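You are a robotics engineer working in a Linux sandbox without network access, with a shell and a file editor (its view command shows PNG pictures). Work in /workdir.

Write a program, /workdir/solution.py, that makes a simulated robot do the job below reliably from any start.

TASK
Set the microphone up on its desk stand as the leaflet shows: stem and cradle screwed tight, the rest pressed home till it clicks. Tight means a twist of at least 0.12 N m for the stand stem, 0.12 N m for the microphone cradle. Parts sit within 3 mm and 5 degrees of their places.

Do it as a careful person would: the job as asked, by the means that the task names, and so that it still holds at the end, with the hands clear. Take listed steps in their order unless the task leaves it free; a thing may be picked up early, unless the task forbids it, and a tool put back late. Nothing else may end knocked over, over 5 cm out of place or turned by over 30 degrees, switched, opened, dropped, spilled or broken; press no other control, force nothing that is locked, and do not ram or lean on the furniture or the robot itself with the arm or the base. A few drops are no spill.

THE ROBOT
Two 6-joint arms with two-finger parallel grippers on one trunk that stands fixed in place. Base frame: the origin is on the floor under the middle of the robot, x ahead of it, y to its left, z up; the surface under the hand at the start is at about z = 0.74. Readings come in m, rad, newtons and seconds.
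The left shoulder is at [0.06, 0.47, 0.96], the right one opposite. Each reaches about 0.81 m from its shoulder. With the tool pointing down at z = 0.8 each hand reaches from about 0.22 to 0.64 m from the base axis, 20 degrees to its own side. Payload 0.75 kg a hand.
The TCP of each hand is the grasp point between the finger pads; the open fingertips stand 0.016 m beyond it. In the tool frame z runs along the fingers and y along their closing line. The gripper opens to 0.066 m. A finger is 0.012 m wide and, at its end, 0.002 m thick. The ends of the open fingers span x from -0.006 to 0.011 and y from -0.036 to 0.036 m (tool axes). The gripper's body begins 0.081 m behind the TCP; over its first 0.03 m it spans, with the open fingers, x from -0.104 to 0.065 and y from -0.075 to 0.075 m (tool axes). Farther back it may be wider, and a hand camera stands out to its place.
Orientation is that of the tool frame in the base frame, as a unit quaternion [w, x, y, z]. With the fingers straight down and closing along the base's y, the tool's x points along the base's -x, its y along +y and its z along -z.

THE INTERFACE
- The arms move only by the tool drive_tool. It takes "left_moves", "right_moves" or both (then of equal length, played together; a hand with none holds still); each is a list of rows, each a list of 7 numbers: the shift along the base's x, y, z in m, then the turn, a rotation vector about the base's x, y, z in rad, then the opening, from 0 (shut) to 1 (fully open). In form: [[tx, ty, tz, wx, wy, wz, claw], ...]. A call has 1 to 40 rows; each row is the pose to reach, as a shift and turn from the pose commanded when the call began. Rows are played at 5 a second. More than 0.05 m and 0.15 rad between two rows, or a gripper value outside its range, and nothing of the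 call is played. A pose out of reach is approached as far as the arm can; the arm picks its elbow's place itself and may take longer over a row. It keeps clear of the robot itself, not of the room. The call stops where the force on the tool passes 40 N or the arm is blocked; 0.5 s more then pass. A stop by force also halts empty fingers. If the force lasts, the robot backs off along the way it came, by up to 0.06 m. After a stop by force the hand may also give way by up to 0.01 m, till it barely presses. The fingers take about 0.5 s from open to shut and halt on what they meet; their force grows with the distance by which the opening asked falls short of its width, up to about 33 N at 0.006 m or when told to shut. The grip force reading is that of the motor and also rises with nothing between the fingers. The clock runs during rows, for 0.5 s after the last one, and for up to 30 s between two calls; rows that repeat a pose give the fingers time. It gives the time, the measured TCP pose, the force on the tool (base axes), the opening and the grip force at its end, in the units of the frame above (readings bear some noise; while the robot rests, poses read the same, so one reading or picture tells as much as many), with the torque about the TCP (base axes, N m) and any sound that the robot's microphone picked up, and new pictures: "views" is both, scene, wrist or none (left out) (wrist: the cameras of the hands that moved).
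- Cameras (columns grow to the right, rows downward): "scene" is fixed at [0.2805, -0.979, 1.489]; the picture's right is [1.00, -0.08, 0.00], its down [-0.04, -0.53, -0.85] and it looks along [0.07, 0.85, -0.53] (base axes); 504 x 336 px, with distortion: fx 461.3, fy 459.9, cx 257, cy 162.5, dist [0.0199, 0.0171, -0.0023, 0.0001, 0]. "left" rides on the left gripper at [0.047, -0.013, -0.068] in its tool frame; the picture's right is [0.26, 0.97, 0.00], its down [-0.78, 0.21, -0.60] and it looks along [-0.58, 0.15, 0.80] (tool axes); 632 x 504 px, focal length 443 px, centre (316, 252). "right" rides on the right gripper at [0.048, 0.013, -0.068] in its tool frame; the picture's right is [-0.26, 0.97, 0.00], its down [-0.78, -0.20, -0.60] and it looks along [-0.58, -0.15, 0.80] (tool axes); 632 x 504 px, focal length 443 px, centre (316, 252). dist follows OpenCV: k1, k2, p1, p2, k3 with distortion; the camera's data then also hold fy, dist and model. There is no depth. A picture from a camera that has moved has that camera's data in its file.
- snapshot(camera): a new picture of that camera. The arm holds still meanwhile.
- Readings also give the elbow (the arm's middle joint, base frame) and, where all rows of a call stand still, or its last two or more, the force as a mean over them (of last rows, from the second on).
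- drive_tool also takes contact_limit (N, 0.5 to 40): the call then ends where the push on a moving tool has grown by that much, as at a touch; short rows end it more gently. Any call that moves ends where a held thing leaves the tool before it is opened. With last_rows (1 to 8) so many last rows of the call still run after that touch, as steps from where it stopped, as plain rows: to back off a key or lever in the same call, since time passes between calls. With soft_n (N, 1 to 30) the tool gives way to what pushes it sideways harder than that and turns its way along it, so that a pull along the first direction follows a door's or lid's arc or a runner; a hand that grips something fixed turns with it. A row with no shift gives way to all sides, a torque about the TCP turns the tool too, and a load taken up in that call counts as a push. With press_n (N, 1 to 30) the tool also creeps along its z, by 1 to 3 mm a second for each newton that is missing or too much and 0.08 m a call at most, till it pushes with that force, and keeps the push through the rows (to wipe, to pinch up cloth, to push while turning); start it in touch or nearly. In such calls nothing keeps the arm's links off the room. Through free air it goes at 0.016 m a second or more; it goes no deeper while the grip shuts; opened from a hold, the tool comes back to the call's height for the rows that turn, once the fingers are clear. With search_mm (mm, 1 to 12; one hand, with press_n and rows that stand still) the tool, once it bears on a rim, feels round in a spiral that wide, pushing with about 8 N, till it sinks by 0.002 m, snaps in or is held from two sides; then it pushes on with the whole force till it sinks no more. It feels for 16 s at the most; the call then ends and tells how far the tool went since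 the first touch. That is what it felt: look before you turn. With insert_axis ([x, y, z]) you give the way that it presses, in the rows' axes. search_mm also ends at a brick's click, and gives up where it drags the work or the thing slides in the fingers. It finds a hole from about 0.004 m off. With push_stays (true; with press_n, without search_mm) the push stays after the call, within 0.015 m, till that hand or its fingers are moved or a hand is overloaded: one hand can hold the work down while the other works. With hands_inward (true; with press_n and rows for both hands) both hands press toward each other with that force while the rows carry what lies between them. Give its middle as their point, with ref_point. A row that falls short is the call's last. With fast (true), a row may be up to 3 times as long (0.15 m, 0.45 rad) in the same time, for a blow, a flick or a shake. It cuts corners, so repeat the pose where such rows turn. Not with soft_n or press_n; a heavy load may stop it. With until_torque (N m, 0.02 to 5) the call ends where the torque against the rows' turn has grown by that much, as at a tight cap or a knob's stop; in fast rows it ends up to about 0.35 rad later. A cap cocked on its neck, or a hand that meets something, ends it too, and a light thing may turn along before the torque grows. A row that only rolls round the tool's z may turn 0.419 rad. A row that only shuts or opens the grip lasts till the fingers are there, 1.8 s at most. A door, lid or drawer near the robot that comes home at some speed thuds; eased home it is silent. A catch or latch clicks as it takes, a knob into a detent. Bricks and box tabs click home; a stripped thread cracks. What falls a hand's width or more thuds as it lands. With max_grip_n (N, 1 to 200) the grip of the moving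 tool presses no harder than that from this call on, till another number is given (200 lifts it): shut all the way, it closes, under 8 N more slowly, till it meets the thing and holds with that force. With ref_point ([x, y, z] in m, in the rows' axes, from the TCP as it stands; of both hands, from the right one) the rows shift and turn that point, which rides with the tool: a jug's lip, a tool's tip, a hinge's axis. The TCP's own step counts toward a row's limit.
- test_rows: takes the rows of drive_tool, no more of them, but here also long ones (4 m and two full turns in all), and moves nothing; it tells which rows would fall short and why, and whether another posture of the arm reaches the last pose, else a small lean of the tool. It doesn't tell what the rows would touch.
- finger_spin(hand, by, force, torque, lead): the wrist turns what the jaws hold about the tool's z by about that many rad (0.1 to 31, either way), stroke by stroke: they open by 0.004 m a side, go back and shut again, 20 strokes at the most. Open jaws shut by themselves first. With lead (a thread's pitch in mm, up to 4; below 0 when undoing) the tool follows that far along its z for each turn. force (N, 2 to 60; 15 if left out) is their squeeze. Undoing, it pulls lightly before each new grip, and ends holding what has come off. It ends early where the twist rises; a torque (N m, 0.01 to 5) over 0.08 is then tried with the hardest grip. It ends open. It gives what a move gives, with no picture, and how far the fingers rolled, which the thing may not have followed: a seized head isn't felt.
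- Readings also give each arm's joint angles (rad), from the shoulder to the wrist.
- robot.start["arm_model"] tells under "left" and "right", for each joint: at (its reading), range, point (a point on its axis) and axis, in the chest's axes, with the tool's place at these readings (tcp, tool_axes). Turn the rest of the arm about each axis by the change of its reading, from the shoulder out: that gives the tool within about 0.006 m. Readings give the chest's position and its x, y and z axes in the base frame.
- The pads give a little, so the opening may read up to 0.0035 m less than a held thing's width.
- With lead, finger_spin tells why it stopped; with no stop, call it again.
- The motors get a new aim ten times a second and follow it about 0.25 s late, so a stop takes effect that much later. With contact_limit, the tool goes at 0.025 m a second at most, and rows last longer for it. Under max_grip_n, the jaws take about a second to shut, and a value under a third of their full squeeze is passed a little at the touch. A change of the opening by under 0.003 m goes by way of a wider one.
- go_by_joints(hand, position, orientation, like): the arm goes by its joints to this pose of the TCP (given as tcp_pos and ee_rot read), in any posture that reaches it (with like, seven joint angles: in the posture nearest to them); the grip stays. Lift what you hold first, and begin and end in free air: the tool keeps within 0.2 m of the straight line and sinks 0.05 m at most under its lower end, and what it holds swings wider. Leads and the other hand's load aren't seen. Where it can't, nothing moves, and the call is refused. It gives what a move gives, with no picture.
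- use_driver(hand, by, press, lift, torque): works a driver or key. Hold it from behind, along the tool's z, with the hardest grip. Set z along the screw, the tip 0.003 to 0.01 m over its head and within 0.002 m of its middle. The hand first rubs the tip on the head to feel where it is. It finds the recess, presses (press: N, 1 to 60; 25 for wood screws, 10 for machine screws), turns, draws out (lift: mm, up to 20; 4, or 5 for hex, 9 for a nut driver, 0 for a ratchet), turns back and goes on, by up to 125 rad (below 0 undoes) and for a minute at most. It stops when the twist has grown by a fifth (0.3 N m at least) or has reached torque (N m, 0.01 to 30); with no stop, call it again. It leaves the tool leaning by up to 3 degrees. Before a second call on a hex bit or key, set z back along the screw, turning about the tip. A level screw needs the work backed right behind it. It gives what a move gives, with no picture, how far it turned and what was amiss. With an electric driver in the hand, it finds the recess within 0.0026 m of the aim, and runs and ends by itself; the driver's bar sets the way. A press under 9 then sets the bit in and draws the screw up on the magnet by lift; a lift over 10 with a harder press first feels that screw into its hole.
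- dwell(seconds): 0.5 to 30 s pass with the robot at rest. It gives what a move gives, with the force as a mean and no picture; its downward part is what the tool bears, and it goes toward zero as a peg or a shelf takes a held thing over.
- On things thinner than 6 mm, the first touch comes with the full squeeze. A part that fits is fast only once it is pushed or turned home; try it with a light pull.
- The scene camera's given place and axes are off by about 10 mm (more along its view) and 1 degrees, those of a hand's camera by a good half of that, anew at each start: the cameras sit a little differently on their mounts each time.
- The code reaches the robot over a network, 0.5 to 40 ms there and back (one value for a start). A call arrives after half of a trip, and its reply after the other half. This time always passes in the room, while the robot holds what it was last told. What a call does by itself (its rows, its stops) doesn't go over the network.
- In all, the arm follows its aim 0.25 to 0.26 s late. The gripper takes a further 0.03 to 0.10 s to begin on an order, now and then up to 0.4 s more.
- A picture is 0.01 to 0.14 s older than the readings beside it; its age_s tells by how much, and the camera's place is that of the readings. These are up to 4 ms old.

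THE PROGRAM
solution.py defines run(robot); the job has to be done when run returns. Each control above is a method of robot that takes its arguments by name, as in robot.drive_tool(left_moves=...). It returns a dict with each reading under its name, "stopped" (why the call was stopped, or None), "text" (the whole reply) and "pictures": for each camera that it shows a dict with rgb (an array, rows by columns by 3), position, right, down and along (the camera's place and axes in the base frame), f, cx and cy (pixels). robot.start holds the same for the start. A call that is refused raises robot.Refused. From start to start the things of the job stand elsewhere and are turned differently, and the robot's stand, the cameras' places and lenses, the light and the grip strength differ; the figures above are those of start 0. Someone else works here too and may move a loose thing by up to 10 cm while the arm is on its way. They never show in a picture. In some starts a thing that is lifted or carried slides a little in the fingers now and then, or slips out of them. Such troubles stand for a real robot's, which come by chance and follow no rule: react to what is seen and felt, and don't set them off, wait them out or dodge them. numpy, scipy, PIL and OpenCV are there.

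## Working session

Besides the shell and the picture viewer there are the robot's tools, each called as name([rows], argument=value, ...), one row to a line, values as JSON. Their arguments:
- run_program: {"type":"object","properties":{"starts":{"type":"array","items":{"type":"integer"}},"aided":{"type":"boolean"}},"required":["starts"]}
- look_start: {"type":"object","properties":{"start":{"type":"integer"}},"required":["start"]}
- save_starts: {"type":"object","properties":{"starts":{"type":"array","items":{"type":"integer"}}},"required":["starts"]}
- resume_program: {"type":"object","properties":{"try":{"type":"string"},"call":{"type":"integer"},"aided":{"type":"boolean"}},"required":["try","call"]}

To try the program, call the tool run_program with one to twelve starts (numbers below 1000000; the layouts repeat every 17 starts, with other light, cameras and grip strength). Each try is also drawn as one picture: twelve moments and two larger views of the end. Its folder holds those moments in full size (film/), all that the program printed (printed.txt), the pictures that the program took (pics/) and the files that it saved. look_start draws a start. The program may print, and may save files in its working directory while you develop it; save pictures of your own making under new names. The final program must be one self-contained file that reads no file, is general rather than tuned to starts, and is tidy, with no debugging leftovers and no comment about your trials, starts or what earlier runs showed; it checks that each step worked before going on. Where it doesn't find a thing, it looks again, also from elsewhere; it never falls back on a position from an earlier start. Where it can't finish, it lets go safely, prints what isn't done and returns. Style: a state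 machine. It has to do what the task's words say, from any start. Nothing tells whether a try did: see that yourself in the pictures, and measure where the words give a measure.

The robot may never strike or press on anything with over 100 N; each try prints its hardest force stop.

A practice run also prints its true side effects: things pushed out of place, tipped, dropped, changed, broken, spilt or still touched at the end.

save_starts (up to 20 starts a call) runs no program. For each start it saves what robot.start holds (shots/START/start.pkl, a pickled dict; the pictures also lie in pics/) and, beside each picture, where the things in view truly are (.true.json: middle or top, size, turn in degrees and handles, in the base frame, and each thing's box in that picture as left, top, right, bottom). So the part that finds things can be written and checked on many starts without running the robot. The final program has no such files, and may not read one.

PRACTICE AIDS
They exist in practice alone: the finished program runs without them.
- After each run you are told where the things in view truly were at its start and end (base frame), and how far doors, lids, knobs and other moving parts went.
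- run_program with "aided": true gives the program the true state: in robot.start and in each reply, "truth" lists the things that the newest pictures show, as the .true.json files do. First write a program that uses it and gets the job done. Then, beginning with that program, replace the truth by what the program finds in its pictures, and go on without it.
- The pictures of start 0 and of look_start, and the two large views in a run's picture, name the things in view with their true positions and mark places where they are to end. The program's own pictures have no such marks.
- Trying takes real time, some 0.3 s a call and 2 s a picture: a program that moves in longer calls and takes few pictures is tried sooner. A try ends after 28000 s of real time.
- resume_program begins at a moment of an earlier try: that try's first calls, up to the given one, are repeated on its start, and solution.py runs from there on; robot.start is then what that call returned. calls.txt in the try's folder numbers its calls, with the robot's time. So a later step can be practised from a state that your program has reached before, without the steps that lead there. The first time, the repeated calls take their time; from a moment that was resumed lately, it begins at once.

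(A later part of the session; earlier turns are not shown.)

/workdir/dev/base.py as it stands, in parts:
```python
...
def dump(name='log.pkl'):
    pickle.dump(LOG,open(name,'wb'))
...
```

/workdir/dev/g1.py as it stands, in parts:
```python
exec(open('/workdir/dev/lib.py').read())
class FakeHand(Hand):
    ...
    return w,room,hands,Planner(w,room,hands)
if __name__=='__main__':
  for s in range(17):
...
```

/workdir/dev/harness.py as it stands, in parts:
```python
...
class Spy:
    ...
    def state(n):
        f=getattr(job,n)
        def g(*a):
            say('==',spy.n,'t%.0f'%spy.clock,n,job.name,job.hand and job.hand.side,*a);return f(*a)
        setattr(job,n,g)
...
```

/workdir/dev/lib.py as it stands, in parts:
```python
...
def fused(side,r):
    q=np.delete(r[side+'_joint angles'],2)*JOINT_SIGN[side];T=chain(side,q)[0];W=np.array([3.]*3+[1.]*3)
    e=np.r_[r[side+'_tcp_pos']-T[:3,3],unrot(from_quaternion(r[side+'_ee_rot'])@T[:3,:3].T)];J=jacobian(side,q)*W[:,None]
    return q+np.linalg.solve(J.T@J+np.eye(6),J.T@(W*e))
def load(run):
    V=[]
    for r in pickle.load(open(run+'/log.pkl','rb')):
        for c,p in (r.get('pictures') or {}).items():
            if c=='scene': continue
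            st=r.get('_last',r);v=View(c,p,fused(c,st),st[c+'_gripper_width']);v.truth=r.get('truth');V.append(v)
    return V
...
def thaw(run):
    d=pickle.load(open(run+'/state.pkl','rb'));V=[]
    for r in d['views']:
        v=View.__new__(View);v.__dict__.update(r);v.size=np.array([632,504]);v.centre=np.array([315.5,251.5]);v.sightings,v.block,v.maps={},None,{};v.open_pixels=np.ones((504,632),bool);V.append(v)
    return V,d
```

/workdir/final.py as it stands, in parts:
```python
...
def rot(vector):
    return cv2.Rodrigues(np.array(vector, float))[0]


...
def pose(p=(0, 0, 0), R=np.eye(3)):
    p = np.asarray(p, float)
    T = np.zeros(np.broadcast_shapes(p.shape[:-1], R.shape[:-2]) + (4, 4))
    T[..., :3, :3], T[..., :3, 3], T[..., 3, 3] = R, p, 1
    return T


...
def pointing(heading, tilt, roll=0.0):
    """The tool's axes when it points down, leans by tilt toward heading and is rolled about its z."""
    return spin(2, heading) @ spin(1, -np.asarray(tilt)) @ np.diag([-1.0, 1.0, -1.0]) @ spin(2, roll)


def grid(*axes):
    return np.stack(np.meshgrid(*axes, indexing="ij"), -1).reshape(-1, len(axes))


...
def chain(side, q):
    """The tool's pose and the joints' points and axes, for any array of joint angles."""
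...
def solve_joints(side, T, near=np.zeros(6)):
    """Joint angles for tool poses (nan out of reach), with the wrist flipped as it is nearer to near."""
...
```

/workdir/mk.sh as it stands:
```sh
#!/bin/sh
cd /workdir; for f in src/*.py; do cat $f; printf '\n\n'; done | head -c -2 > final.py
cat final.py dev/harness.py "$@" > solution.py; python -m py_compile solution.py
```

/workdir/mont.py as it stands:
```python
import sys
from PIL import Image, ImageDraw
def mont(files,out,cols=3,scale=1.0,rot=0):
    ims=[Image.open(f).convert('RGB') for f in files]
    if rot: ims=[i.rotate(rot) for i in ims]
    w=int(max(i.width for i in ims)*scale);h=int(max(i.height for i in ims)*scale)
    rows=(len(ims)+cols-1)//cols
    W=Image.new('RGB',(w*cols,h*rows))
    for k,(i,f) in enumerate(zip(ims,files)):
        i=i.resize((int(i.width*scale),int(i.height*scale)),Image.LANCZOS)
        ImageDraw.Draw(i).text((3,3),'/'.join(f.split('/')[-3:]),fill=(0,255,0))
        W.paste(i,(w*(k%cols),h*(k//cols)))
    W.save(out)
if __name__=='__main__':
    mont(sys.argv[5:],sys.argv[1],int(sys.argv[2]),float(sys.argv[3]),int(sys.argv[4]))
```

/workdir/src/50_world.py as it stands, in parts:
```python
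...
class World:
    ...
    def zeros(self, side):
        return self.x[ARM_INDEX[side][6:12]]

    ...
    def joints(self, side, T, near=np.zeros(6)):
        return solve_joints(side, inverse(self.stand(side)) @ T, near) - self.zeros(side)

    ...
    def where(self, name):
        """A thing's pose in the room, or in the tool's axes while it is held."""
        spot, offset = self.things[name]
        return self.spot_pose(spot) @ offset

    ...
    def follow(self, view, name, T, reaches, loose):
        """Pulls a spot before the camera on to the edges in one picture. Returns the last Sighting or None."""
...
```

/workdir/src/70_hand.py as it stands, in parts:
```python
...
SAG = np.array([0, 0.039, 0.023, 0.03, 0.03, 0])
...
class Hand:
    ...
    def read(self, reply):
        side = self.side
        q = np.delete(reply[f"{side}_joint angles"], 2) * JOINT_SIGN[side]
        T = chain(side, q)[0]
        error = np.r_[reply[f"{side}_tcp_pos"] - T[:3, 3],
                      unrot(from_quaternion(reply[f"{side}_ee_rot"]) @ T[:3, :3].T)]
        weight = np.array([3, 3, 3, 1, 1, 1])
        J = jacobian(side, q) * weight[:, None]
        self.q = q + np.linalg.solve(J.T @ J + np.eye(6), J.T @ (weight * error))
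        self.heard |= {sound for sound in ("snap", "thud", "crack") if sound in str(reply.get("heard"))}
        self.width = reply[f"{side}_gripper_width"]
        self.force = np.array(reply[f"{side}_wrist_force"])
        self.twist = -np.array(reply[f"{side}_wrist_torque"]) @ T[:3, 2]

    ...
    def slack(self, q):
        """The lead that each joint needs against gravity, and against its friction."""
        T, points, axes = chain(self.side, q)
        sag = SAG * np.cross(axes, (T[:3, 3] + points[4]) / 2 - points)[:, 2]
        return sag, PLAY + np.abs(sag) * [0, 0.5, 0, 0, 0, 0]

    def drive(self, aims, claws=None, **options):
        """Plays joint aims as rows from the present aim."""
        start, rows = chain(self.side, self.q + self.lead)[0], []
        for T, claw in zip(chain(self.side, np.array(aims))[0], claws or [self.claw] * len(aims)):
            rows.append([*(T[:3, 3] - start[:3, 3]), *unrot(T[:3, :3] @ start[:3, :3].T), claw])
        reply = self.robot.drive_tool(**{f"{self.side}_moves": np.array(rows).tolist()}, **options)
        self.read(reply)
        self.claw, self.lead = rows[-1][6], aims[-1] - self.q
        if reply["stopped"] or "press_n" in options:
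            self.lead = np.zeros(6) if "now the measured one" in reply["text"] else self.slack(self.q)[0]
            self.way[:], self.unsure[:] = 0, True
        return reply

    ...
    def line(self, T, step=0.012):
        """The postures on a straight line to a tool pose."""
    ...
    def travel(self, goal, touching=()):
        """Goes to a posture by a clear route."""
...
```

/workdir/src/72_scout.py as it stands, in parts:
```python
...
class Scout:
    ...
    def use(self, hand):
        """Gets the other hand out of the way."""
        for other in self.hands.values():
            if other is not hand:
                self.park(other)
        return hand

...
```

```bash
cd /workdir && awk '/pick cradle/{p=1} p' runs/029_start11/log.txt | grep -v "grip w" | cut -c1-170; cd runs/029_start11/ov; python /workdir/mont.py /workdir/m1.png 3 0.8 0 $(ls | tail -6)
```

```text
== 152 t281 pick cradle right
  v35 c155 r cradle q0.51/205 d[ 0.8 -0.   0.5][0. 0. 0.]
     move err [-0.2 -1.2  0.3] dq [ -0.7  -5.7  11.   -3.3 -10.5   4.8] lead [  2.7  17.7 -11.2   1.7   7.   -1.5]
     move err [-0.1 -1.5  1.2] dq [-2.4 -3.2  1.3  0.2  4.9 -2.8] lead [ 5.1 16.3 -8.   7.2 -3.6 -4.2]
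  v36 c158 r cradle q0.44/194 d[-0.7 -0.  -0.4][ 0.  -0.1  0. ]
     move err [ 0.2  0.3 -0.4] dq [-0.2 -0.2  2.6  2.8 -5.9 -4.1] lead [ 5.3 16.5  3.8  4.4  0.2  5.3]
     move err [ 0.1  0.8 -1.9] dq [  4.4   5.7  -5.2 -12.5   1.2   7.2] lead [  0.1 -17.8  -6.1   4.5   2.3  -1.9]
  v37 c162 r cradle q0.36/182 d[-0.7  0.1  0.3][ 0.  -0.2  0. ]
== 162 t294 enter cradle right
  v38 c164 r cradle q0.40/184 d[-0.  0. -0.][0.  0.1 0. ] base q0.46/65 d[0.9 0.3 0.2][0.1 0.  0. ] off[-1.3 -0.2 27. ] l0.2
     move err [0.2 0.3 1.6] dq [ 1.   0.3 -6.7 -2.7  8.6  1. ] lead [-3.8 13.4 11.2 -0.8 -7.   2.4]
     move err [0.3 0.5 0.1] dq [ 0.4  0.1 -0.  -0.9 -3.   5. ] lead [-4.1 13.3 11.2  6.5 -3.6 -2.6]
     move err [-1.1 -0.7 -2.3] dq [-0.2  0.4  6.8  2.6 -3.9 -7.3] lead [-3.9 12.9  4.3  3.9  6.3 -1.5]
     move err [-0.1 -1.2 -1.8] dq [-2.2  0.5  5.1  2.9 -3.2 -5.7] lead [ -1.7  12.3 -11.2  -5.4   7.    6.7]
  v39 c169 r cradle q0.38/184 d[-0. -0.  0.][0. 0. 0.] base q0.52/61 d[-0.3  1.1  0.3][0.2 0.1 0. ] off[ 1.4 -1.  10.3] l0.4
     move err [1.8 0.6 1.6] dq [-1.8  0.7 -5.8  1.1 -0.2 -0.5] lead [  5.1 -15.8  -5.3  -6.5   1.2   6.7]
     move err [ 0.4 -0.4  0.5] dq [ 1.5 -1.4  1.1 -8.8 -0.7  8.9] lead [  3.6 -14.5   8.    2.3   1.9  -2.2]
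     move err [-0.7  2.6  0.6] dq [  2.2  -1.7   2.9   6.3 -11.   -6.9] lead [-3.7 14.7 -9.2  2.7  6.6 -1.5]
     move err [-1.3 -1.  -0.1] dq [ 1.3 -1.4  1.5 -2.6  6.9  8.7] lead [ -4.9  16.1 -10.7  -1.1   4.6  -1.8]
  v40 c174 r cradle q0.39/182 d[ 0. -0. -0.][ 0.  -0.1  0. ] base q0.45/62 d[ 0.7 -0.9 -0.4][-0.3 -0.2  0. ] off[ 0.9 -1.2 12.9] l0.2
     move err [-0.5  0.1  0.5] dq [ 0.9  1.1 -4.6 -0.7  8.  -4.1] lead [-5.8 15.  -6.6  6.  -0.9 -2.9]
     move err [0.5 0.  0.4] dq [-2.4  0.8 -3.   6.4  2.4  1.8] lead [ -3.4 -13.3  10.8  -0.4  -7.    0.7]
  v41 c177 r cradle q0.39/182 d[ 0.  0. -0.][0. 0. 0.] base q0.47/61 d[-0.6  0.1  0. ][0.2 0.1 0. ] off[ 0.3  0.6 12.9] l0.5
     move err [-0.3 -0.2  1.5] dq [ 1.2 -5.   4.3 -3.6 -2.7 -0.6] lead [ 0.4 17.7  6.8 -3.2 -1.4  1.3]
     follow F4 Fz 4.2 off[ 0.6 -0.7  6.5]
  v42 c180 r cradle q0.39/182 d[0.1 0.1 0. ][ 0.1 -0.1  0. ] base q0.45/60 d[-0.1 -0.2  0.1][-0.1  0.   0. ] off[ 0.7 -0.5  6.4] l0.3
== 180 t309 start_thread cradle right
     follow F4 Fz 6.2 off[ 1.  -1.   6.6]
     move err [ 0.3 -1.3 -1.6] dq [-1.8 -2.   9.  -1.4 -7.7 -2.5] lead [  3.6 -12.3 -11.2   4.6   7.   -0.2]
== 184 t316 screw cradle right
  v43 c187 r cradle q0.41/191 d[-0.9 -0.8 -0.8][0.2 0.  0. ]
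     move err [-1.6 -2.5 -1.4] dq [-0.5 -3.4 11.1 -1.7  3.5 -1. ] lead [ 2.8 16.3 -8.7 -3.8 -5.1  3.6]
     move err [-0.6  0.7  1. ] dq [ 2.4 -1.7 -0.3 -2.1  0.9  1.2] lead [ 0.3 15.3  7.4  4.7 -3.5  2.4]
  v44 c190 r cradle q0.41/183 d[ 0.2 -0.   0.1][-0.2  0.   0. ] base q0.60/95 d[ 0.4 -0.8 -0.1][-0.1  0.1  0. ] off[-0.1 -0.2  6.1] l0.1
     move err [ 0.9 -0.5 -0.4] dq [-1.4  1.2 -0.9 -1.2 -0.9 -3.8] lead [-3.3 14.1 -6.1  5.9  3.3  0.8]
     move err [0.9 0.2 1.4] dq [-1.9  1.1 -6.8  2.8  4.1  6.5] lead [  3.6 -15.6   0.6   3.1  -0.7   0.9]
     roll 2.90 q6 2.65 tw 0.039 Fz 11.9
  v45 c199 r cradle q0.44/181 d[-0.   0.1 -0.7][0. 0. 0.] base q0.56/103 d[-0.  -0.1 -0. ][0. 0. 0.] off[-0.1 -0.   5.4] l0.1
     move err [ 0.1 -1.6 -3.3] dq [-0.4  3.8  3.9 -4.9 -1.2 -2. ] lead [  2.9 -18.2   4.8   7.2  -2.3  -1.5]
     move err [-0.5  1.9  0.1] dq [-0.2  0.1 -0.5  8.9 -4.5 -1.7] lead [  3.  -18.3  -9.    0.2   7.    5.6]
     move err [1.4 1.  3.4] dq [ 1.  -1.6 -8.2 -4.6  2.5  2.5] lead [  2.  -16.6  -0.8  -2.2   4.5   3.1]
     move err [-1.1  0.   0.8] dq [ 0.3 -3.4  3.7  3.   0.5 -2.3] lead [-3.4 15.4  8.8  1.1 -2.  -0. ]
     roll 2.90 q6 2.64 tw 0.052 Fz 15.6
  v46 c210 r cradle q0.43/183 d[ 0.1 -0.1 -0.6][0. 0. 0.] base q0.60/85 d[0.2 0.  0.1][0. 0. 0.] off[-0.1 -0.1  4.7] l0.1
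     move err [ 0.8  0.  -2.7] dq [ 0.1  7.7 -5.5 -3.2  0.5 -0.2] lead [ -0.1 -18.3  10.5   6.4  -3.3  -2.5]
     move err [ 0.3  0.7 -0.9] dq [ 0.1  3.8 -4.1  1.1 -0.3  0.4] lead [ -0.2 -18.3  11.2   5.2  -3.1  -2.9]
     roll 2.90 q6 2.64 tw 0.061 Fz 10.1
  v47 c219 r cradle q0.42/183 d[ 0.1  0.  -0.6][0. 0. 0.] base q0.61/118 d[-0.   0.1  0. ][0. 0. 0.] off[-0.1 -0.1  4.1] l0.0
     move err [-0.7 -1.3  1. ] dq [-0.8 -5.9  7.8  0.2 -0.1 -4.9] lead [  3.3 -10.8   2.5   3.   -2.9   2.3]
     move err [-0.6  1.   1.6] dq [ 1.7 -7.   7.8  1.  -7.9 -1.7] lead [  1.7  18.3 -11.2   2.    5.    4.4]
     move err [0.3 0.7 1.3] dq [-0.4  3.  -9.9  2.3  7.6  0.1] lead [-3.  14.9 -3.7 -0.2  3.2  4.3]
     roll 2.90 q6 2.65 tw 0.047 Fz 16.0
  v48 c229 r cradle q0.43/181 d[-0.   0.3 -0.6][0. 0. 0.] base q0.60/95 d[-0.3  0.   0. ][0. 0. 0.] off[-0.1 -0.1  3.4] l0.1
     move err [ 1.2  1.  -3.1] dq [  0.1  16.8 -21.1  -1.1  11.1  -0.2] lead [  2.4 -18.4  11.2   4.3  -7.   -2.5]
     move err [0.3 1.6 2.1] dq [  0.4  -6.9   5.8   3.6 -10.9  -0.6] lead [  2.  -12.6   3.7   0.7   1.2  -1.9]
     move err [ 0. -0.  2.] dq [ 0.7 -3.9  0.5 -2.   1.3 -5.1] lead [  1.3  18.3 -11.1  -3.7   4.8   3.2]
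     roll 2.90 q6 2.64 tw 0.099 Fz 8.3
  v49 c239 r cradle q0.43/183 d[-0.  -0.2 -0.8][-0.1  0.   0. ] base q0.58/118 d[ 0.3 -0.2 -0.1][0. 0. 0.] off[-0.2  0.   2.6] l0.1
     move err [-0.6 -0.7  0.5] dq [ 0.2 -3.   4.  -0.6  0.7 -0.4] lead [ -2.7  17.3 -11.2   3.9  -3.4  -2.3]
     move err [1.8 0.9 2. ] dq [ -0.9   1.7 -10.   -0.8   2.5   0.1] lead [-1.8 15.7 -3.6  4.7 -5.9 -2.4]
     move err [-1.6 -0.7 -4.1] dq [-0.8  1.6 10.8  5.5 -6.2 -5.4] lead [  4.  -14.6   2.9  -0.8   0.2   3. ]
     move err [ 0.2 -0.1  0.2] dq [ 1.3 -1.5  2.2 -4.6 -2.5  7.1] lead [  2.7 -13.1 -11.2  -2.8   7.    1.9]
     roll 2.90 q6 2.65 tw 0.091 Fz 12.0
  v50 c250 r cradle q0.43/183 d[-0.1  0.2 -0.5][0.1 0.  0. ] base q0.55/108 d[-0.3  0.   0.1][0. 0. 0.] off[-0.1  0.   2. ] l0.1
     move err [-2.5 -1.6 -4.7] dq [ 2.2  0.5 15.  -2.8 -4.9  0.3] lead [-4.7  3.4 -1.8  6.  -0.1 -3. ]
     move err [-0.4  0.7  0.2] dq [ 0.5  0.  -0.7  2.2 -0.4 -4.2] lead [ -5.3   3.4 -11.2   3.8   6.3   1.1]
     roll 2.90 q6 2.64 tw 0.085 Fz 7.6
  v51 c259 r cradle q0.43/181 d[ 0.  -0.6 -0.9][0. 0. 0.] base q0.59/87 d[ 0.5 -0.1 -0.2][0. 0. 0.] off[-0.1 -0.   1.3] l0.0
     move err [1.7 1.1 2.3] dq [ -1.9   4.6 -16.3   2.8   8.4  -5.5] lead [ -0.6 -17.   11.2   1.5  -7.    0.6]
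     move err [ 1.2 -0.5  1.6] dq [-0.7 -2.7 -0.4 -4.  -0.6  5.5] lead [  5.1 -14.3   9.8  -0.8  -6.4   1.4]
     move err [-0.5  0.3 -1. ] dq [ 2.  -3.3  9.4 -2.9 -9.6  3.4] lead [ 3.1 17.6  0.5  7.2  3.2 -6.7]
     roll 2.90 q6 2.64 tw 0.056 Fz 11.2
  v52 c269 r cradle q0.42/183 d[ 0.2  0.2 -0.5][-0.1  0.   0. ] base q0.57/112 d[-0.2  0.3  0.2][0. 0. 0.] off[-0.1 -0.1  0.6] l0.1
     move err [ 0.1  0.4 -0.5] dq [ 0.2 -0.7  3.   0.2 -5.1  2.6] lead [ -0.5  15.  -10.2   3.    2.1  -5.3]
     roll 2.90 q6 2.64 tw 0.072 Fz 14.3
  v53 c277 r cradle q0.44/183 d[-0.1 -0.1 -0.7][0. 0. 0.] base q0.58/119 d[ 0.1 -0.2 -0. ][0. 0. 0.] off[-0.1  0.1 -0.1] l0.1
     move err [-0.2 -1.2 -1.1] dq [-0.2 -1.   5.7 -3.  -1.6  1.3] lead [ -0.9  15.3 -11.2   6.2  -1.4  -4. ]
     move err [-0.3  0.1 -1. ] dq [-0.3 -0.7  4.7  2.3 -4.7  2.1] lead [ -0.6  16.  -11.2   3.9   7.   -6.1]
  ! 282 stopped in row 18 (right hand): the torque grew by the amount asked; the commanded pose is now the measured one None
     roll 2.90 q6 1.44 tw -0.115 Fz 2.7
     roll 0.03 q6 1.44 tw 0.084 Fz 9.4
     roll 0.03 q6 1.47 tw 0.146 Fz 11.7
     roll 0.03 q6 1.49 tw 0.152 Fz 11.3
     roll 0.03 q6 1.52 tw 0.175 Fz 8.4
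     roll 0.03 q6 1.56 tw 0.184 Fz 10.4
     roll 0.03 q6 1.58 tw 0.155 Fz 9.2
  v54 c293 r cradle q0.44/180 d[-0.   0.2 -0.4][0. 0. 0.] base q0.64/70 d[-0.1 -0.1 -0. ][0. 0. 0.] off[-0.2  0.2 -0.5] l0.1
     move err [ 2.2  2.1 14.5] dq [ -7.    6.2 -60.6  19.1  56.2 -24.5] lead [  6.5 -18.4  11.2  -7.2  -7.    2.7]
     move err [-0.4  0.9 -0.6] dq [-0.1  5.  -7.3  4.9  5.2 -4.9] lead [  6.5 -18.3   7.2  -3.2  -3.    5.6]
  ! 298 stopped in row 3 (right hand): the torque grew by the amount asked; the commanded pose is now the measured one None
     roll 2.90 q6 -0.13 tw -0.177 Fz 1.9
     roll 0.03 q6 -0.13 tw 0.058 Fz 9.9
     roll 0.03 q6 -0.11 tw 0.185 Fz 10.2
     roll 0.03 q6 -0.08 tw 0.189 Fz 5.6
     roll 0.03 q6 -0.05 tw 0.209 Fz 4.1
     roll 0.03 q6 -0.02 tw 0.247 Fz 4.7
     roll 0.03 q6 0.01 tw 0.240 Fz 5.8
     move err [ 3.1  2.2 11.8] dq [ -0.5   2.9 -44.7  -1.9  18.7   3.9] lead [-0.2 14.4 -7.2  6.   3.   6.7]
== 308 t532 check cradle right
  v55 c313 r base q0.51/301 d[ 0.3 -1.5 -0.3][-0.1 -0.1  0. ] cradle q0.44/204 d[-1.2 -1.  -1. ][0.1 0.  0. ] off[ 0.   0.1 -1.2] l0.2
  v56 c313 r base q0.52/328 d[0.8 0.5 0.1][ 0.   0.  -0.5] cradle q0.47/218 d[ 0.4 -0.7  0.8][0.  0.2 0. ] off[-0.1 -0.3 -0.5] l0.2
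== 313 t541 pick body right
  v57 c317 r body q0.50/211 d[1.1 0.7 0.7][0. 0. 0.]
     move err [-0.4  1.4 -0.2] dq [ 2.9  1.3 -0.9  2.4 -0.5  0.8] lead [ 0.7 10.8 -6.7  1.8 -2.7  2.2]
     move err [-1.2 -0.1  0.7] dq [ 1.6 -5.   6.6  4.1 -4.2 -4.2] lead [  1.5  14.7 -11.1   0.7  -0.5  -0.2]
  v58 c320 r body q0.43/166 d[-0.   0.7 -0.3][ 0.2 -0.1  0. ]
     move err [0.2 0.3 0.3] dq [-0.9  1.5 -4.5 -5.9  6.7  5.5] lead [-2.6 13.2 -6.6  6.6 -1.2 -5.6]
     move err [-0.6 -0.9 -3.6] dq [-0.5  8.  -2.1 -8.1  2.   4.1] lead [ -0.8 -15.8  -4.5   1.7   1.8   0.3]
  v59 c324 r body q0.38/160 d[ 0.4 -0.7  0.5][0.4 0.  0. ]
== 324 t558 enter body right
  v60 c326 r body q0.39/160 d[-0.  -0.  -0.1][-0.1  0.1  0. ] base None off[ 0.7  0.4 42.4] l0.3
== 326 t563 recover body right the base is not where it was
```

View /workdir/m1.png

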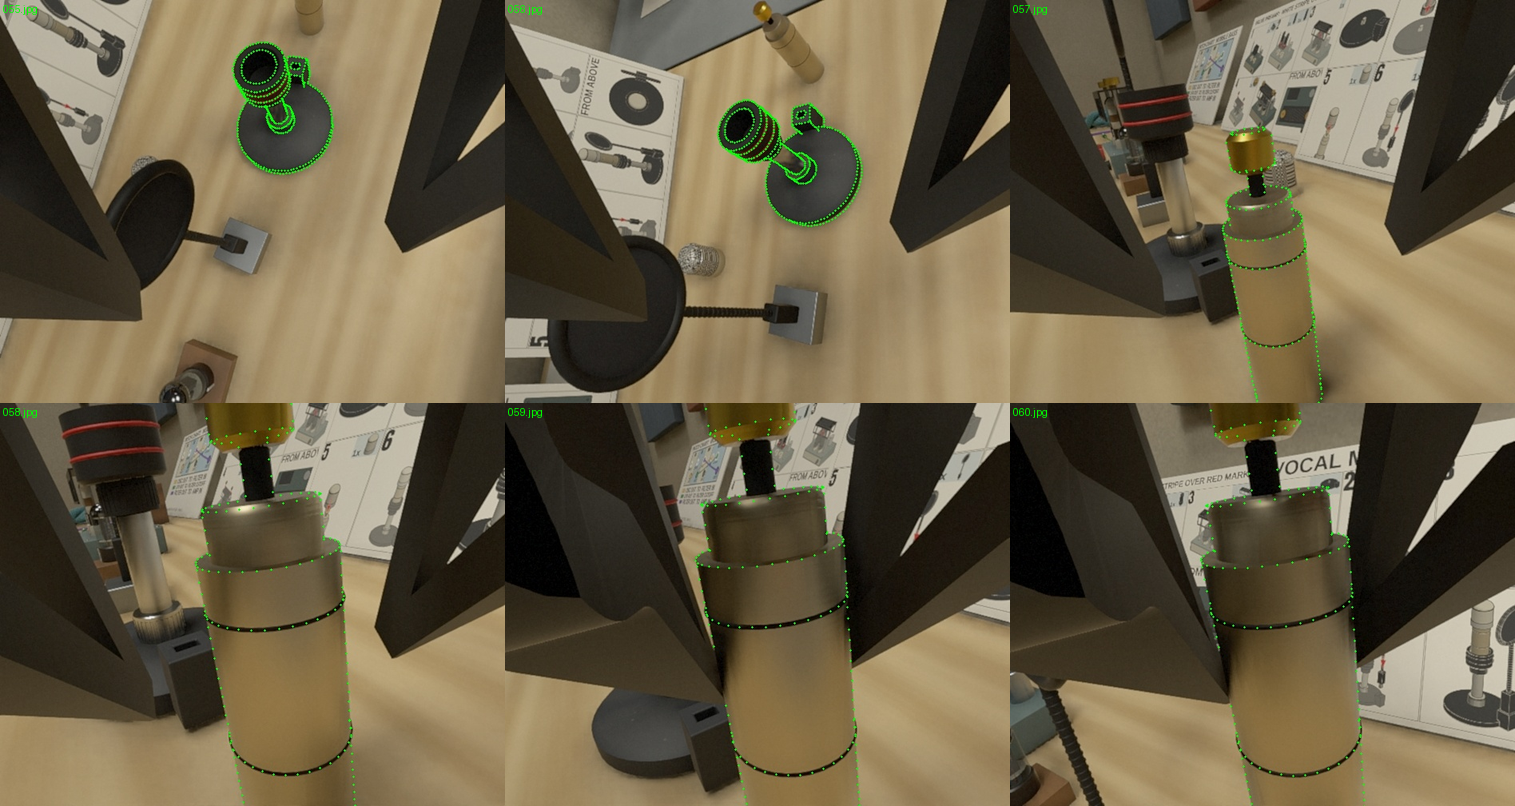

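```bash
cd /workdir && export OMP_NUM_THREADS=1 OPENBLAS_NUM_THREADS=1 && cat > dev/h1.py <<'E'
exec(open('/workdir/dev/lib.py').read())
import matplotlib;matplotlib.use('Agg');import matplotlib.pyplot as plt
def series(run,side):
    d=pickle.load(open(run+'/state.pkl','rb'));C=None;out=[];ep=0
    for name,k,r in d['log']:
        if name!='drive_tool' or side+'_moves' not in k: continue
        q=fused(side,r)
        if C is None or r['stopped'] or 'press_n' in k:
            C=chain(side,q)[0];ep+=1;qp=q;ap=q;continue
        rows=np.array(k[side+'_moves']);A=[solve_joints(side,pose(C[:3,3]+w[:3],rot(w[3:6])@C[:3,:3]),q) for w in rows]
        w=rows[-1];C=pose(C[:3,3]+w[:3],rot(w[3:6])@C[:3,:3]);a=A[-1]
        T,P,Ax=chain(side,q);g=np.cross(Ax,(T[:3,3]+P[4])/2-P)[:,2]
        out.append(dict(ep=ep,a=a,q=q,dq=q-qp,da=a-ap,g=g,n=len(rows),w=r[side+'_gripper_width'],F=r[side+'_wrist_force'],last=a-([ap]+A)[-2],claw=w[6]));qp=q;ap=a
    return out
if __name__=='__main__':
    S=series('/workdir/runs/029_start11','right')
    fig,ax=plt.subplots(6,1,figsize=(18,12))
    for j in range(6):
        e=np.array([s['a'][j]-s['q'][j]-SAG[j]*s['g'][j] for s in S])*1e3;dq=np.array([s['dq'][j] for s in S])*1e3;cl=np.array([s['claw']==0 for s in S])
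        c=np.where(abs(dq)<.5,'k',np.where(dq>0,'r','b'));ax[j].scatter(range(len(S)),e,c=c,s=np.clip(abs(dq)*3,6,60));ax[j].plot(e,c='.8',lw=.5);ax[j].grid();m=np.median(e);ax[j].set_ylim(m-[10,40,25,15,15,15][j],m+[10,40,25,15,15,15][j])
        for i in np.flatnonzero(cl): ax[j].axvspan(i-.5,i+.5,color='y',alpha=.15,lw=0)
        for i in np.flatnonzero(np.diff([s['ep'] for s in S])): ax[j].axvline(i+.5,c='g')
    plt.tight_layout();plt.savefig('/workdir/m1.png',dpi=90)
E
python dev/h1.py
```

```text
Traceback (most recent call last):
  File "/workdir/dev/h1.py", line 2, in <module>
    import matplotlib;matplotlib.use('Agg');import matplotlib.pyplot as plt
    ^^^^^^^^^^^^^^^^^
ModuleNotFoundError: No module named 'matplotlib'
```

View /workdir/m1.png

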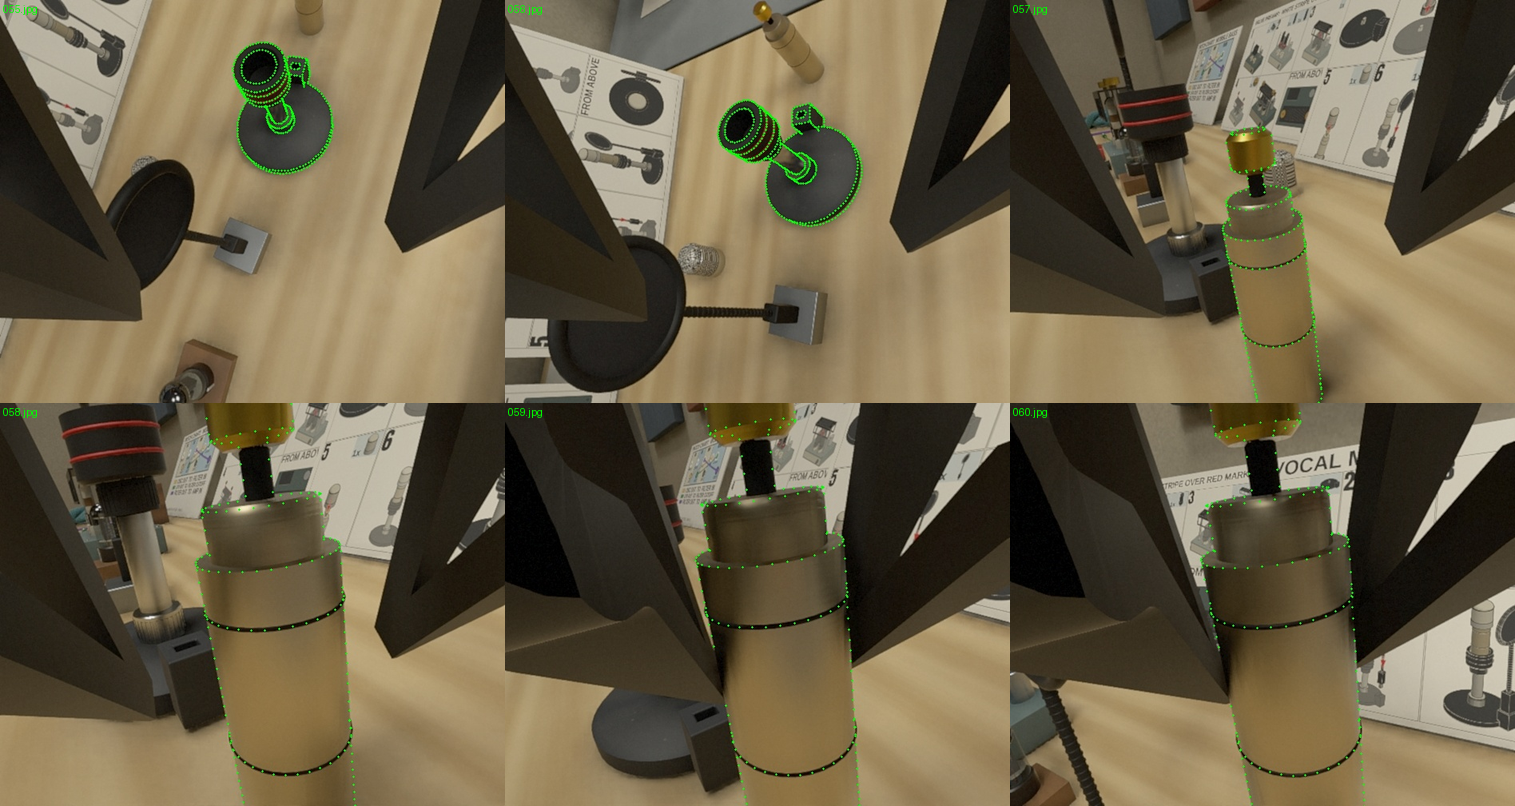

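```bash
cd /workdir && export OMP_NUM_THREADS=1 OPENBLAS_NUM_THREADS=1 && python - <<'E'
s=open('/workdir/dev/h1.py').read()
s=s.replace("import matplotlib;matplotlib.use('Agg');import matplotlib.pyplot as plt\n","")
s=s[:s.index("if __name__")]+'''def plot(S,out='/workdir/m1.png'):
    W=1700;Hh=170;im=np.full((6*Hh,W,3),255,np.uint8);X_=lambda i:int(30+i*(W-40)/len(S))
    for j in range(6):
        e=np.array([s['a'][j]-s['q'][j]-SAG[j]*s['g'][j] for s in S])*1e3;m=np.round(np.median(e)/5)*5;R=[10,40,25,15,15,15][j];Y_=lambda v:int(j*Hh+Hh/2-np.clip((v-m)/R,-1,1)*Hh*.48)
        for i,s in enumerate(S):
            if s['claw']==0: cv2.rectangle(im,(X_(i-.5),j*Hh),(X_(i+.5),j*Hh+Hh),(215,250,250),-1)
            if i and s['ep']!=S[i-1]['ep']: cv2.line(im,(X_(i-.5),j*Hh),(X_(i-.5),j*Hh+Hh),(0,180,0))
        for v in np.arange(m-R,m+R,10 if j==1 else 5): cv2.line(im,(30,Y_(v)),(W,Y_(v)),(220,)*3);cv2.putText(im,'%d'%v,(0,Y_(v)),0,.35,(0,0,0))
        cv2.line(im,(0,j*Hh),(W,j*Hh),(0,0,0))
        for i,s in enumerate(S):
            dq=s['dq'][j]*1e3;cv2.circle(im,(X_(i),Y_(e[i])),2 if abs(dq)<4 else 3 if abs(dq)<20 else 5,(0,0,0) if abs(dq)<.5 else (0,0,255) if dq>0 else (255,0,0),-1)
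    cv2.imwrite(out,im)
if __name__=='__main__': plot(series('/workdir/runs/'+sys.argv[1],sys.argv[2]))
'''
open('/workdir/dev/h1.py','w').write(s)
E
python dev/h1.py 029_start11 right
```

```text
(no output)
```

View /workdir/m1.png

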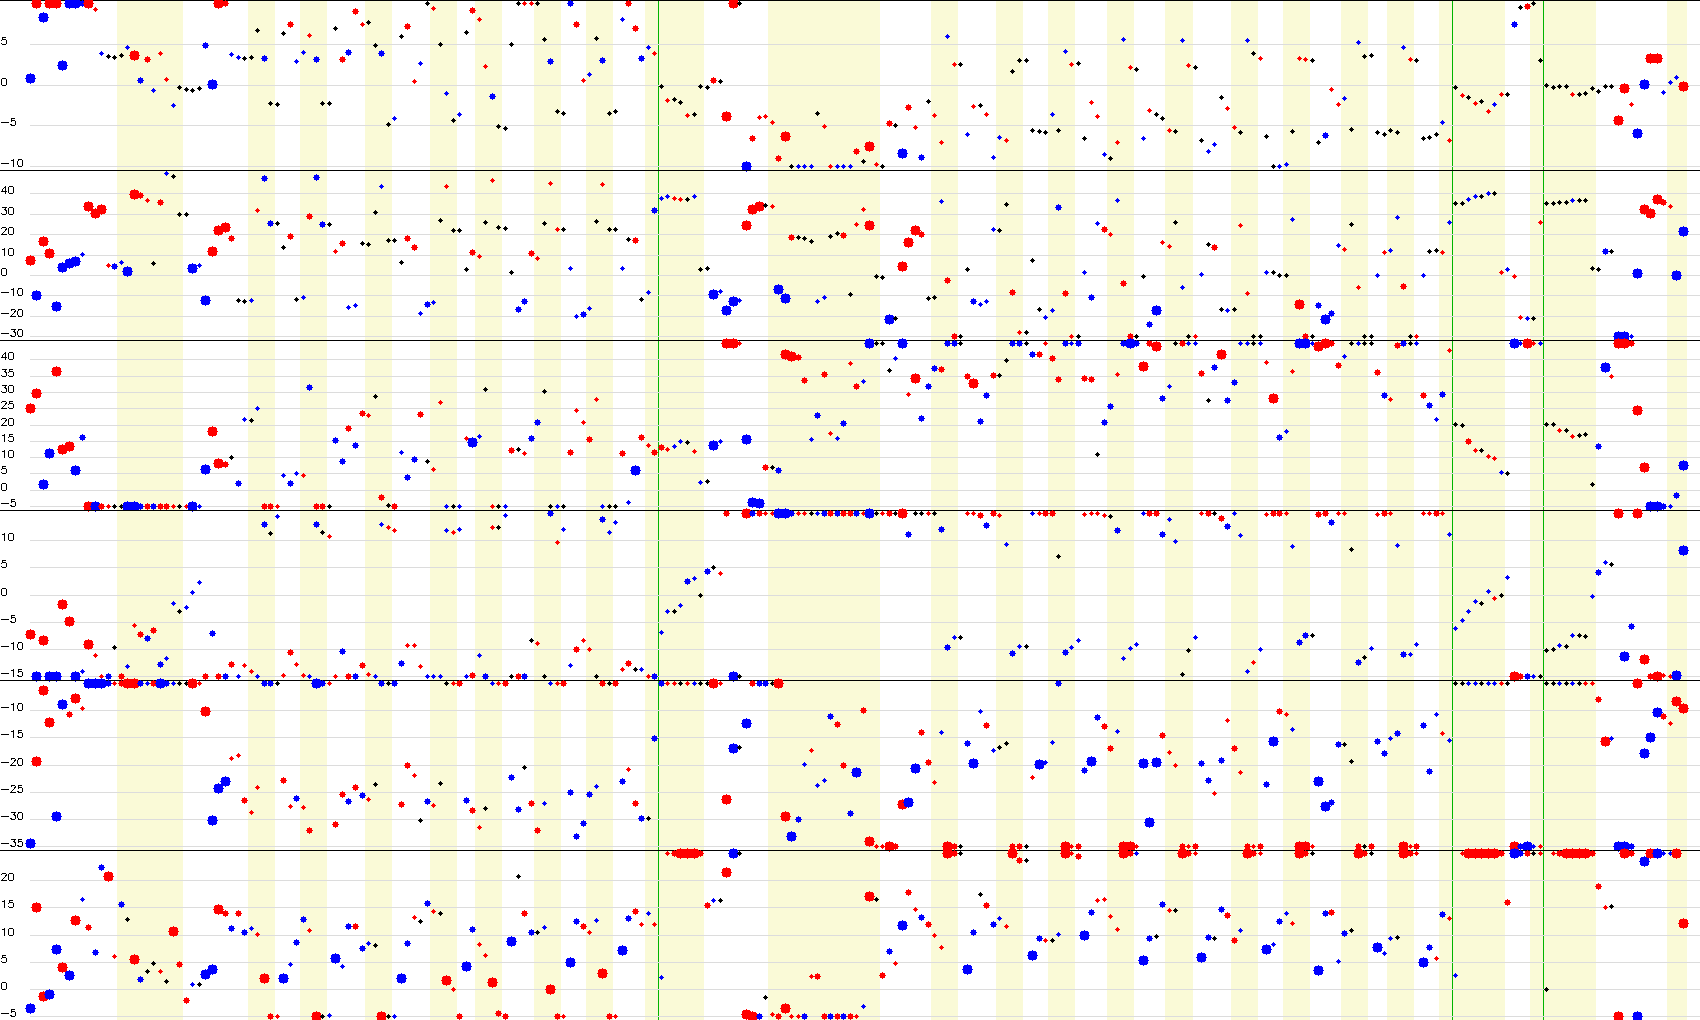

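```bash
cd /workdir && cat > dev/x1.py <<'E'
def MAIN(job,spy):
    rng=np.random.default_rng(0);D=[]
    for side,y in (('right',-.1),('left',.1)):
      h=job.hands[side]
      job.scout.use(h)
      for tilt,z in ((0,1.0),(.9,1.05)):
        h.travel(h.joints(pose((.4,y,z+.03),pointing(-8*y,tilt)),np.zeros(6))) if 0 else None
        g=h.joints(pose((.38,y,z+.03),pointing(-8*y,tilt)),np.zeros(6))
        for part in np.array_split(np.linspace(h.q,g,50),2): h.follow(part)
        a0=h.q+h.lead;a=a0.copy();P=h.slack(h.q)[1];way=np.ones(6)
        for i in range(70):
            flip=rng.random(6)<.35;flip|=(a-a0)*way>.04;way=np.where(flip,-way,way)
            d=way*(flip*2*P*rng.uniform(.6,1.1,6)+rng.choice([0,.001,.002,.004,.008],6))
            n=[1,1,3,6][i%4];h.lead=a-h.q
            h.drive([a+d*(k+1)/n for k in range(n)]);a=a+d;q1=h.q.copy();q2=None
            if i%3==0: h.drive([a]*3);q2=h.q.copy()
            D.append((side,tilt,a.copy(),q1,q2,n,h.force.copy(),np.array(spy.log[-1][2][side+'_wrist_torque'])))
    pickle.dump(D,open('D.pkl','wb'))
E
./mk.sh dev/x1.py
```

```text
(no output)
```

run_program(starts=[11], aided=true)

```text
start 11: the program ran to its end; ended at 473 s after 386 calls; force stops 0; side effects: none; picture: runs/030_start11/film.png
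truly, at the start (base frame, m): stand stem middle [0.336, -0.196, 0.78], turned 71.0 degrees; microphone cradle middle [0.588, -0.213, 0.763], turned -63.0 degrees; microphone body middle [0.444, -0.204, 0.799], turned -64.0 degrees; mesh grille middle [0.575, 0.025, 0.766], turned -119.0 degrees; pop shield middle [0.447, 0.076, 0.869], turned -7.0 degrees; shield holder middle [0.447, 0.076, 0.752], turned -7.0 degrees; new valve middle [0.45, 0.22, 0.791], turned -90.0 degrees; stand base middle [0.44, -0.078, 0.758], turned -90.0 degrees; valve holder middle [0.45, 0.22, 0.751], turned -90.0 degrees; milky valve middle [0.456, 0.369, 0.828], turned -90.0 degrees; preamp gain knob middle [0.413, 0.331, 0.764], turned to -140.0 degrees (shut -140.0, open 140.0); valve guard middle [0.456, 0.395, 0.859], turned -90.0 degrees; cassette album middle [0.435, -0.435, 0.774], turned -22.0 degrees; valve middle [0.456, 0.421, 0.828], turned -90.0 degrees
truly, at the end (base frame, m): stand stem middle [0.336, -0.196, 0.78], turned 71.0 degrees; microphone body middle [0.444, -0.204, 0.799], turned -64.0 degrees; mesh grille middle [0.575, 0.025, 0.766], turned -119.0 degrees; pop shield middle [0.447, 0.076, 0.869], turned -7.0 degrees; thumb nut middle [0.456, 0.327, 0.892], turned -90.0 degrees; new valve middle [0.45, 0.22, 0.791], turned -90.0 degrees; shield holder middle [0.447, 0.076, 0.752], turned -7.0 degrees; brown mailer left inner wall middle [0.265, -0.473, 0.741], turned to 0.0 degrees (shut 90.0, open 0.0); brown mailer left wall top middle [0.265, -0.513, 0.741], turned to 0.0 degrees (shut 90.0, open 0.0); brown mailer left outer wall middle [0.265, -0.554, 0.741], turned to -0.0 degrees (shut 90.0, open 0.0); cassette album middle [0.435, -0.435,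 0.774], turned -22.0 degrees; valve holder middle [0.45, 0.22, 0.751], turned -90.0 degrees; valve guard middle [0.456, 0.395, 0.859], turned -90.0 degrees; brown mailer left back ear middle [0.358, -0.57, 0.741], turned to 0.0 degrees (shut 90.0, open 0.0); milky valve middle [0.456, 0.369, 0.828], turned -90.0 degrees; stand base middle [0.44, -0.078, 0.758], turned -90.0 degrees
truly, parts that move: preamp gain knob turns from -140 (shut) to 140 (open) degrees: -140 at the start, -140 to -140 on the way, -140 at the end; brown mailer left inner wall turns from 90 (shut) to 0 (open) degrees: 0 at the start, 0 to 0 on the way, 0 at the end; brown mailer left wall top turns from 90 (shut) to 0 (open) degrees: 0 at the start, 0 to 0 on the way, 0 at the end; brown mailer left outer wall turns from 90 (shut) to 0 (open) degrees: -0 at the start, -0 to -0 on the way, -0 at the end; brown mailer left back ear turns from 90 (shut) to 0 (open) degrees: 0 at the start, 0 to 0 on the way, 0 at the end; brown mailer left lid wing turns from 90 (shut) to 0 (open) degrees: 0 at the start, 0 to 0 on the way, 0 at the end
386 calls, cpu 1 ['not put on', 'not put on', 'not put on', 'not put on', 'not put on']
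```

```bash
cd /workdir && export OMP_NUM_THREADS=1 OPENBLAS_NUM_THREADS=1 && cat > dev/h2.py <<'E'
exec(open('/workdir/dev/lib.py').read())
D=pickle.load(open('/workdir/runs/030_start11/D.pkl','rb'))
W=420;Hh=150;im=np.full((6*Hh,4*W,3),255,np.uint8)
for b in range(4):
    B=D[70*b:70*b+70];A=np.array([d[2] for d in B]);Q=np.array([d[3] for d in B]);Q2=np.array([d[3] if d[4] is None else d[4] for d in B])
    dq=(Q[1:]-Q2[:-1])*1e3;e=(A-Q)[1:]*1e3;e-=np.median(e,0);n=np.array([d[5] for d in B])[1:]
    print(B[0][:2],Q[0].round(2),'creep rms',((Q2-Q)[::3]*1e3).std(0).round(2))
    for j in range(6):
        up,dn=e[dq[:,j]>.7,j],e[dq[:,j]<-.7,j];c=(np.median(up)+np.median(dn))/2;R=[6,24,12,8,8,8][j]
        X_=lambda v:int(b*W+W/2+np.clip(v/14,-1,1)*W*.48);Y_=lambda v:int(j*Hh+Hh/2-np.clip(v/R,-1,1)*Hh*.48)
        cv2.rectangle(im,(b*W,j*Hh),(b*W+W,j*Hh+Hh),(0,0,0));cv2.line(im,(X_(0),j*Hh),(X_(0),j*Hh+Hh),(200,)*3)
        for v in np.arange(-R,R,2 if j!=1 else 4): cv2.line(im,(b*W,Y_(v)),(b*W+W,Y_(v)),(230,)*3)
        for k in range(69): cv2.circle(im,(X_(dq[k,j]),Y_(e[k,j]-c)),2,{1:(0,0,255),3:(0,150,0),6:(255,0,0)}[n[k]],-1)
        print('   j',j,'half %.1f sd %.1f %.1f'%((np.median(up)-np.median(dn))/2,up.std(),dn.std()),end=';')
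    print()
cv2.imwrite('/workdir/m1.png',im)
E
python dev/h2.py
```

```text
('right', 0) [ 0.86  0.47  0.99 -0.    1.67  0.06] creep rms [0.8  0.8  1.61 0.51 0.69 0.52]
   j 0 half 2.8 sd 1.3 1.6;   j 1 half 12.2 sd 6.2 4.7;   j 2 half 2.5 sd 4.7 5.5;   j 3 half 1.5 sd 2.4 2.5;   j 4 half -0.8 sd 3.8 4.1;   j 5 half 1.1 sd 3.0 2.8;
('right', 0.9) [ 0.89 -0.08  1.85 -0.16  0.47  0.2 ] creep rms [0.71 0.65 1.24 1.95 1.2  2.95]
   j 0 half 2.5 sd 3.2 2.6;   j 1 half 9.8 sd 4.5 6.6;   j 2 half 5.0 sd 4.5 3.9;   j 3 half -1.5 sd 7.6 6.3;   j 4 half -0.1 sd 3.4 4.2;   j 5 half -2.7 sd 7.5 8.3;
('left', 0) [-0.86  0.49  0.98 -0.01  1.68 -0.06] creep rms [0.36 1.22 1.62 0.7  1.54 0.58]
   j 0 half 1.9 sd 1.2 1.9;   j 1 half 11.3 sd 11.5 6.3;   j 2 half 0.7 sd 6.5 7.1;   j 3 half 1.4 sd 2.8 2.1;   j 4 half -1.8 sd 5.1 3.7;   j 5 half 1.4 sd 2.6 2.4;
('left', 0.9) [-0.89 -0.07  1.84  0.13  0.47 -0.18] creep rms [0.55 0.84 1.06 2.05 0.93 2.21]
   j 0 half 0.9 sd 1.8 1.9;   j 1 half 9.5 sd 2.1 5.6;   j 2 half 5.4 sd 2.4 3.1;   j 3 half -3.5 sd 5.9 7.2;   j 4 half 0.6 sd 3.7 3.5;   j 5 half -3.0 sd 7.0 4.8;
```

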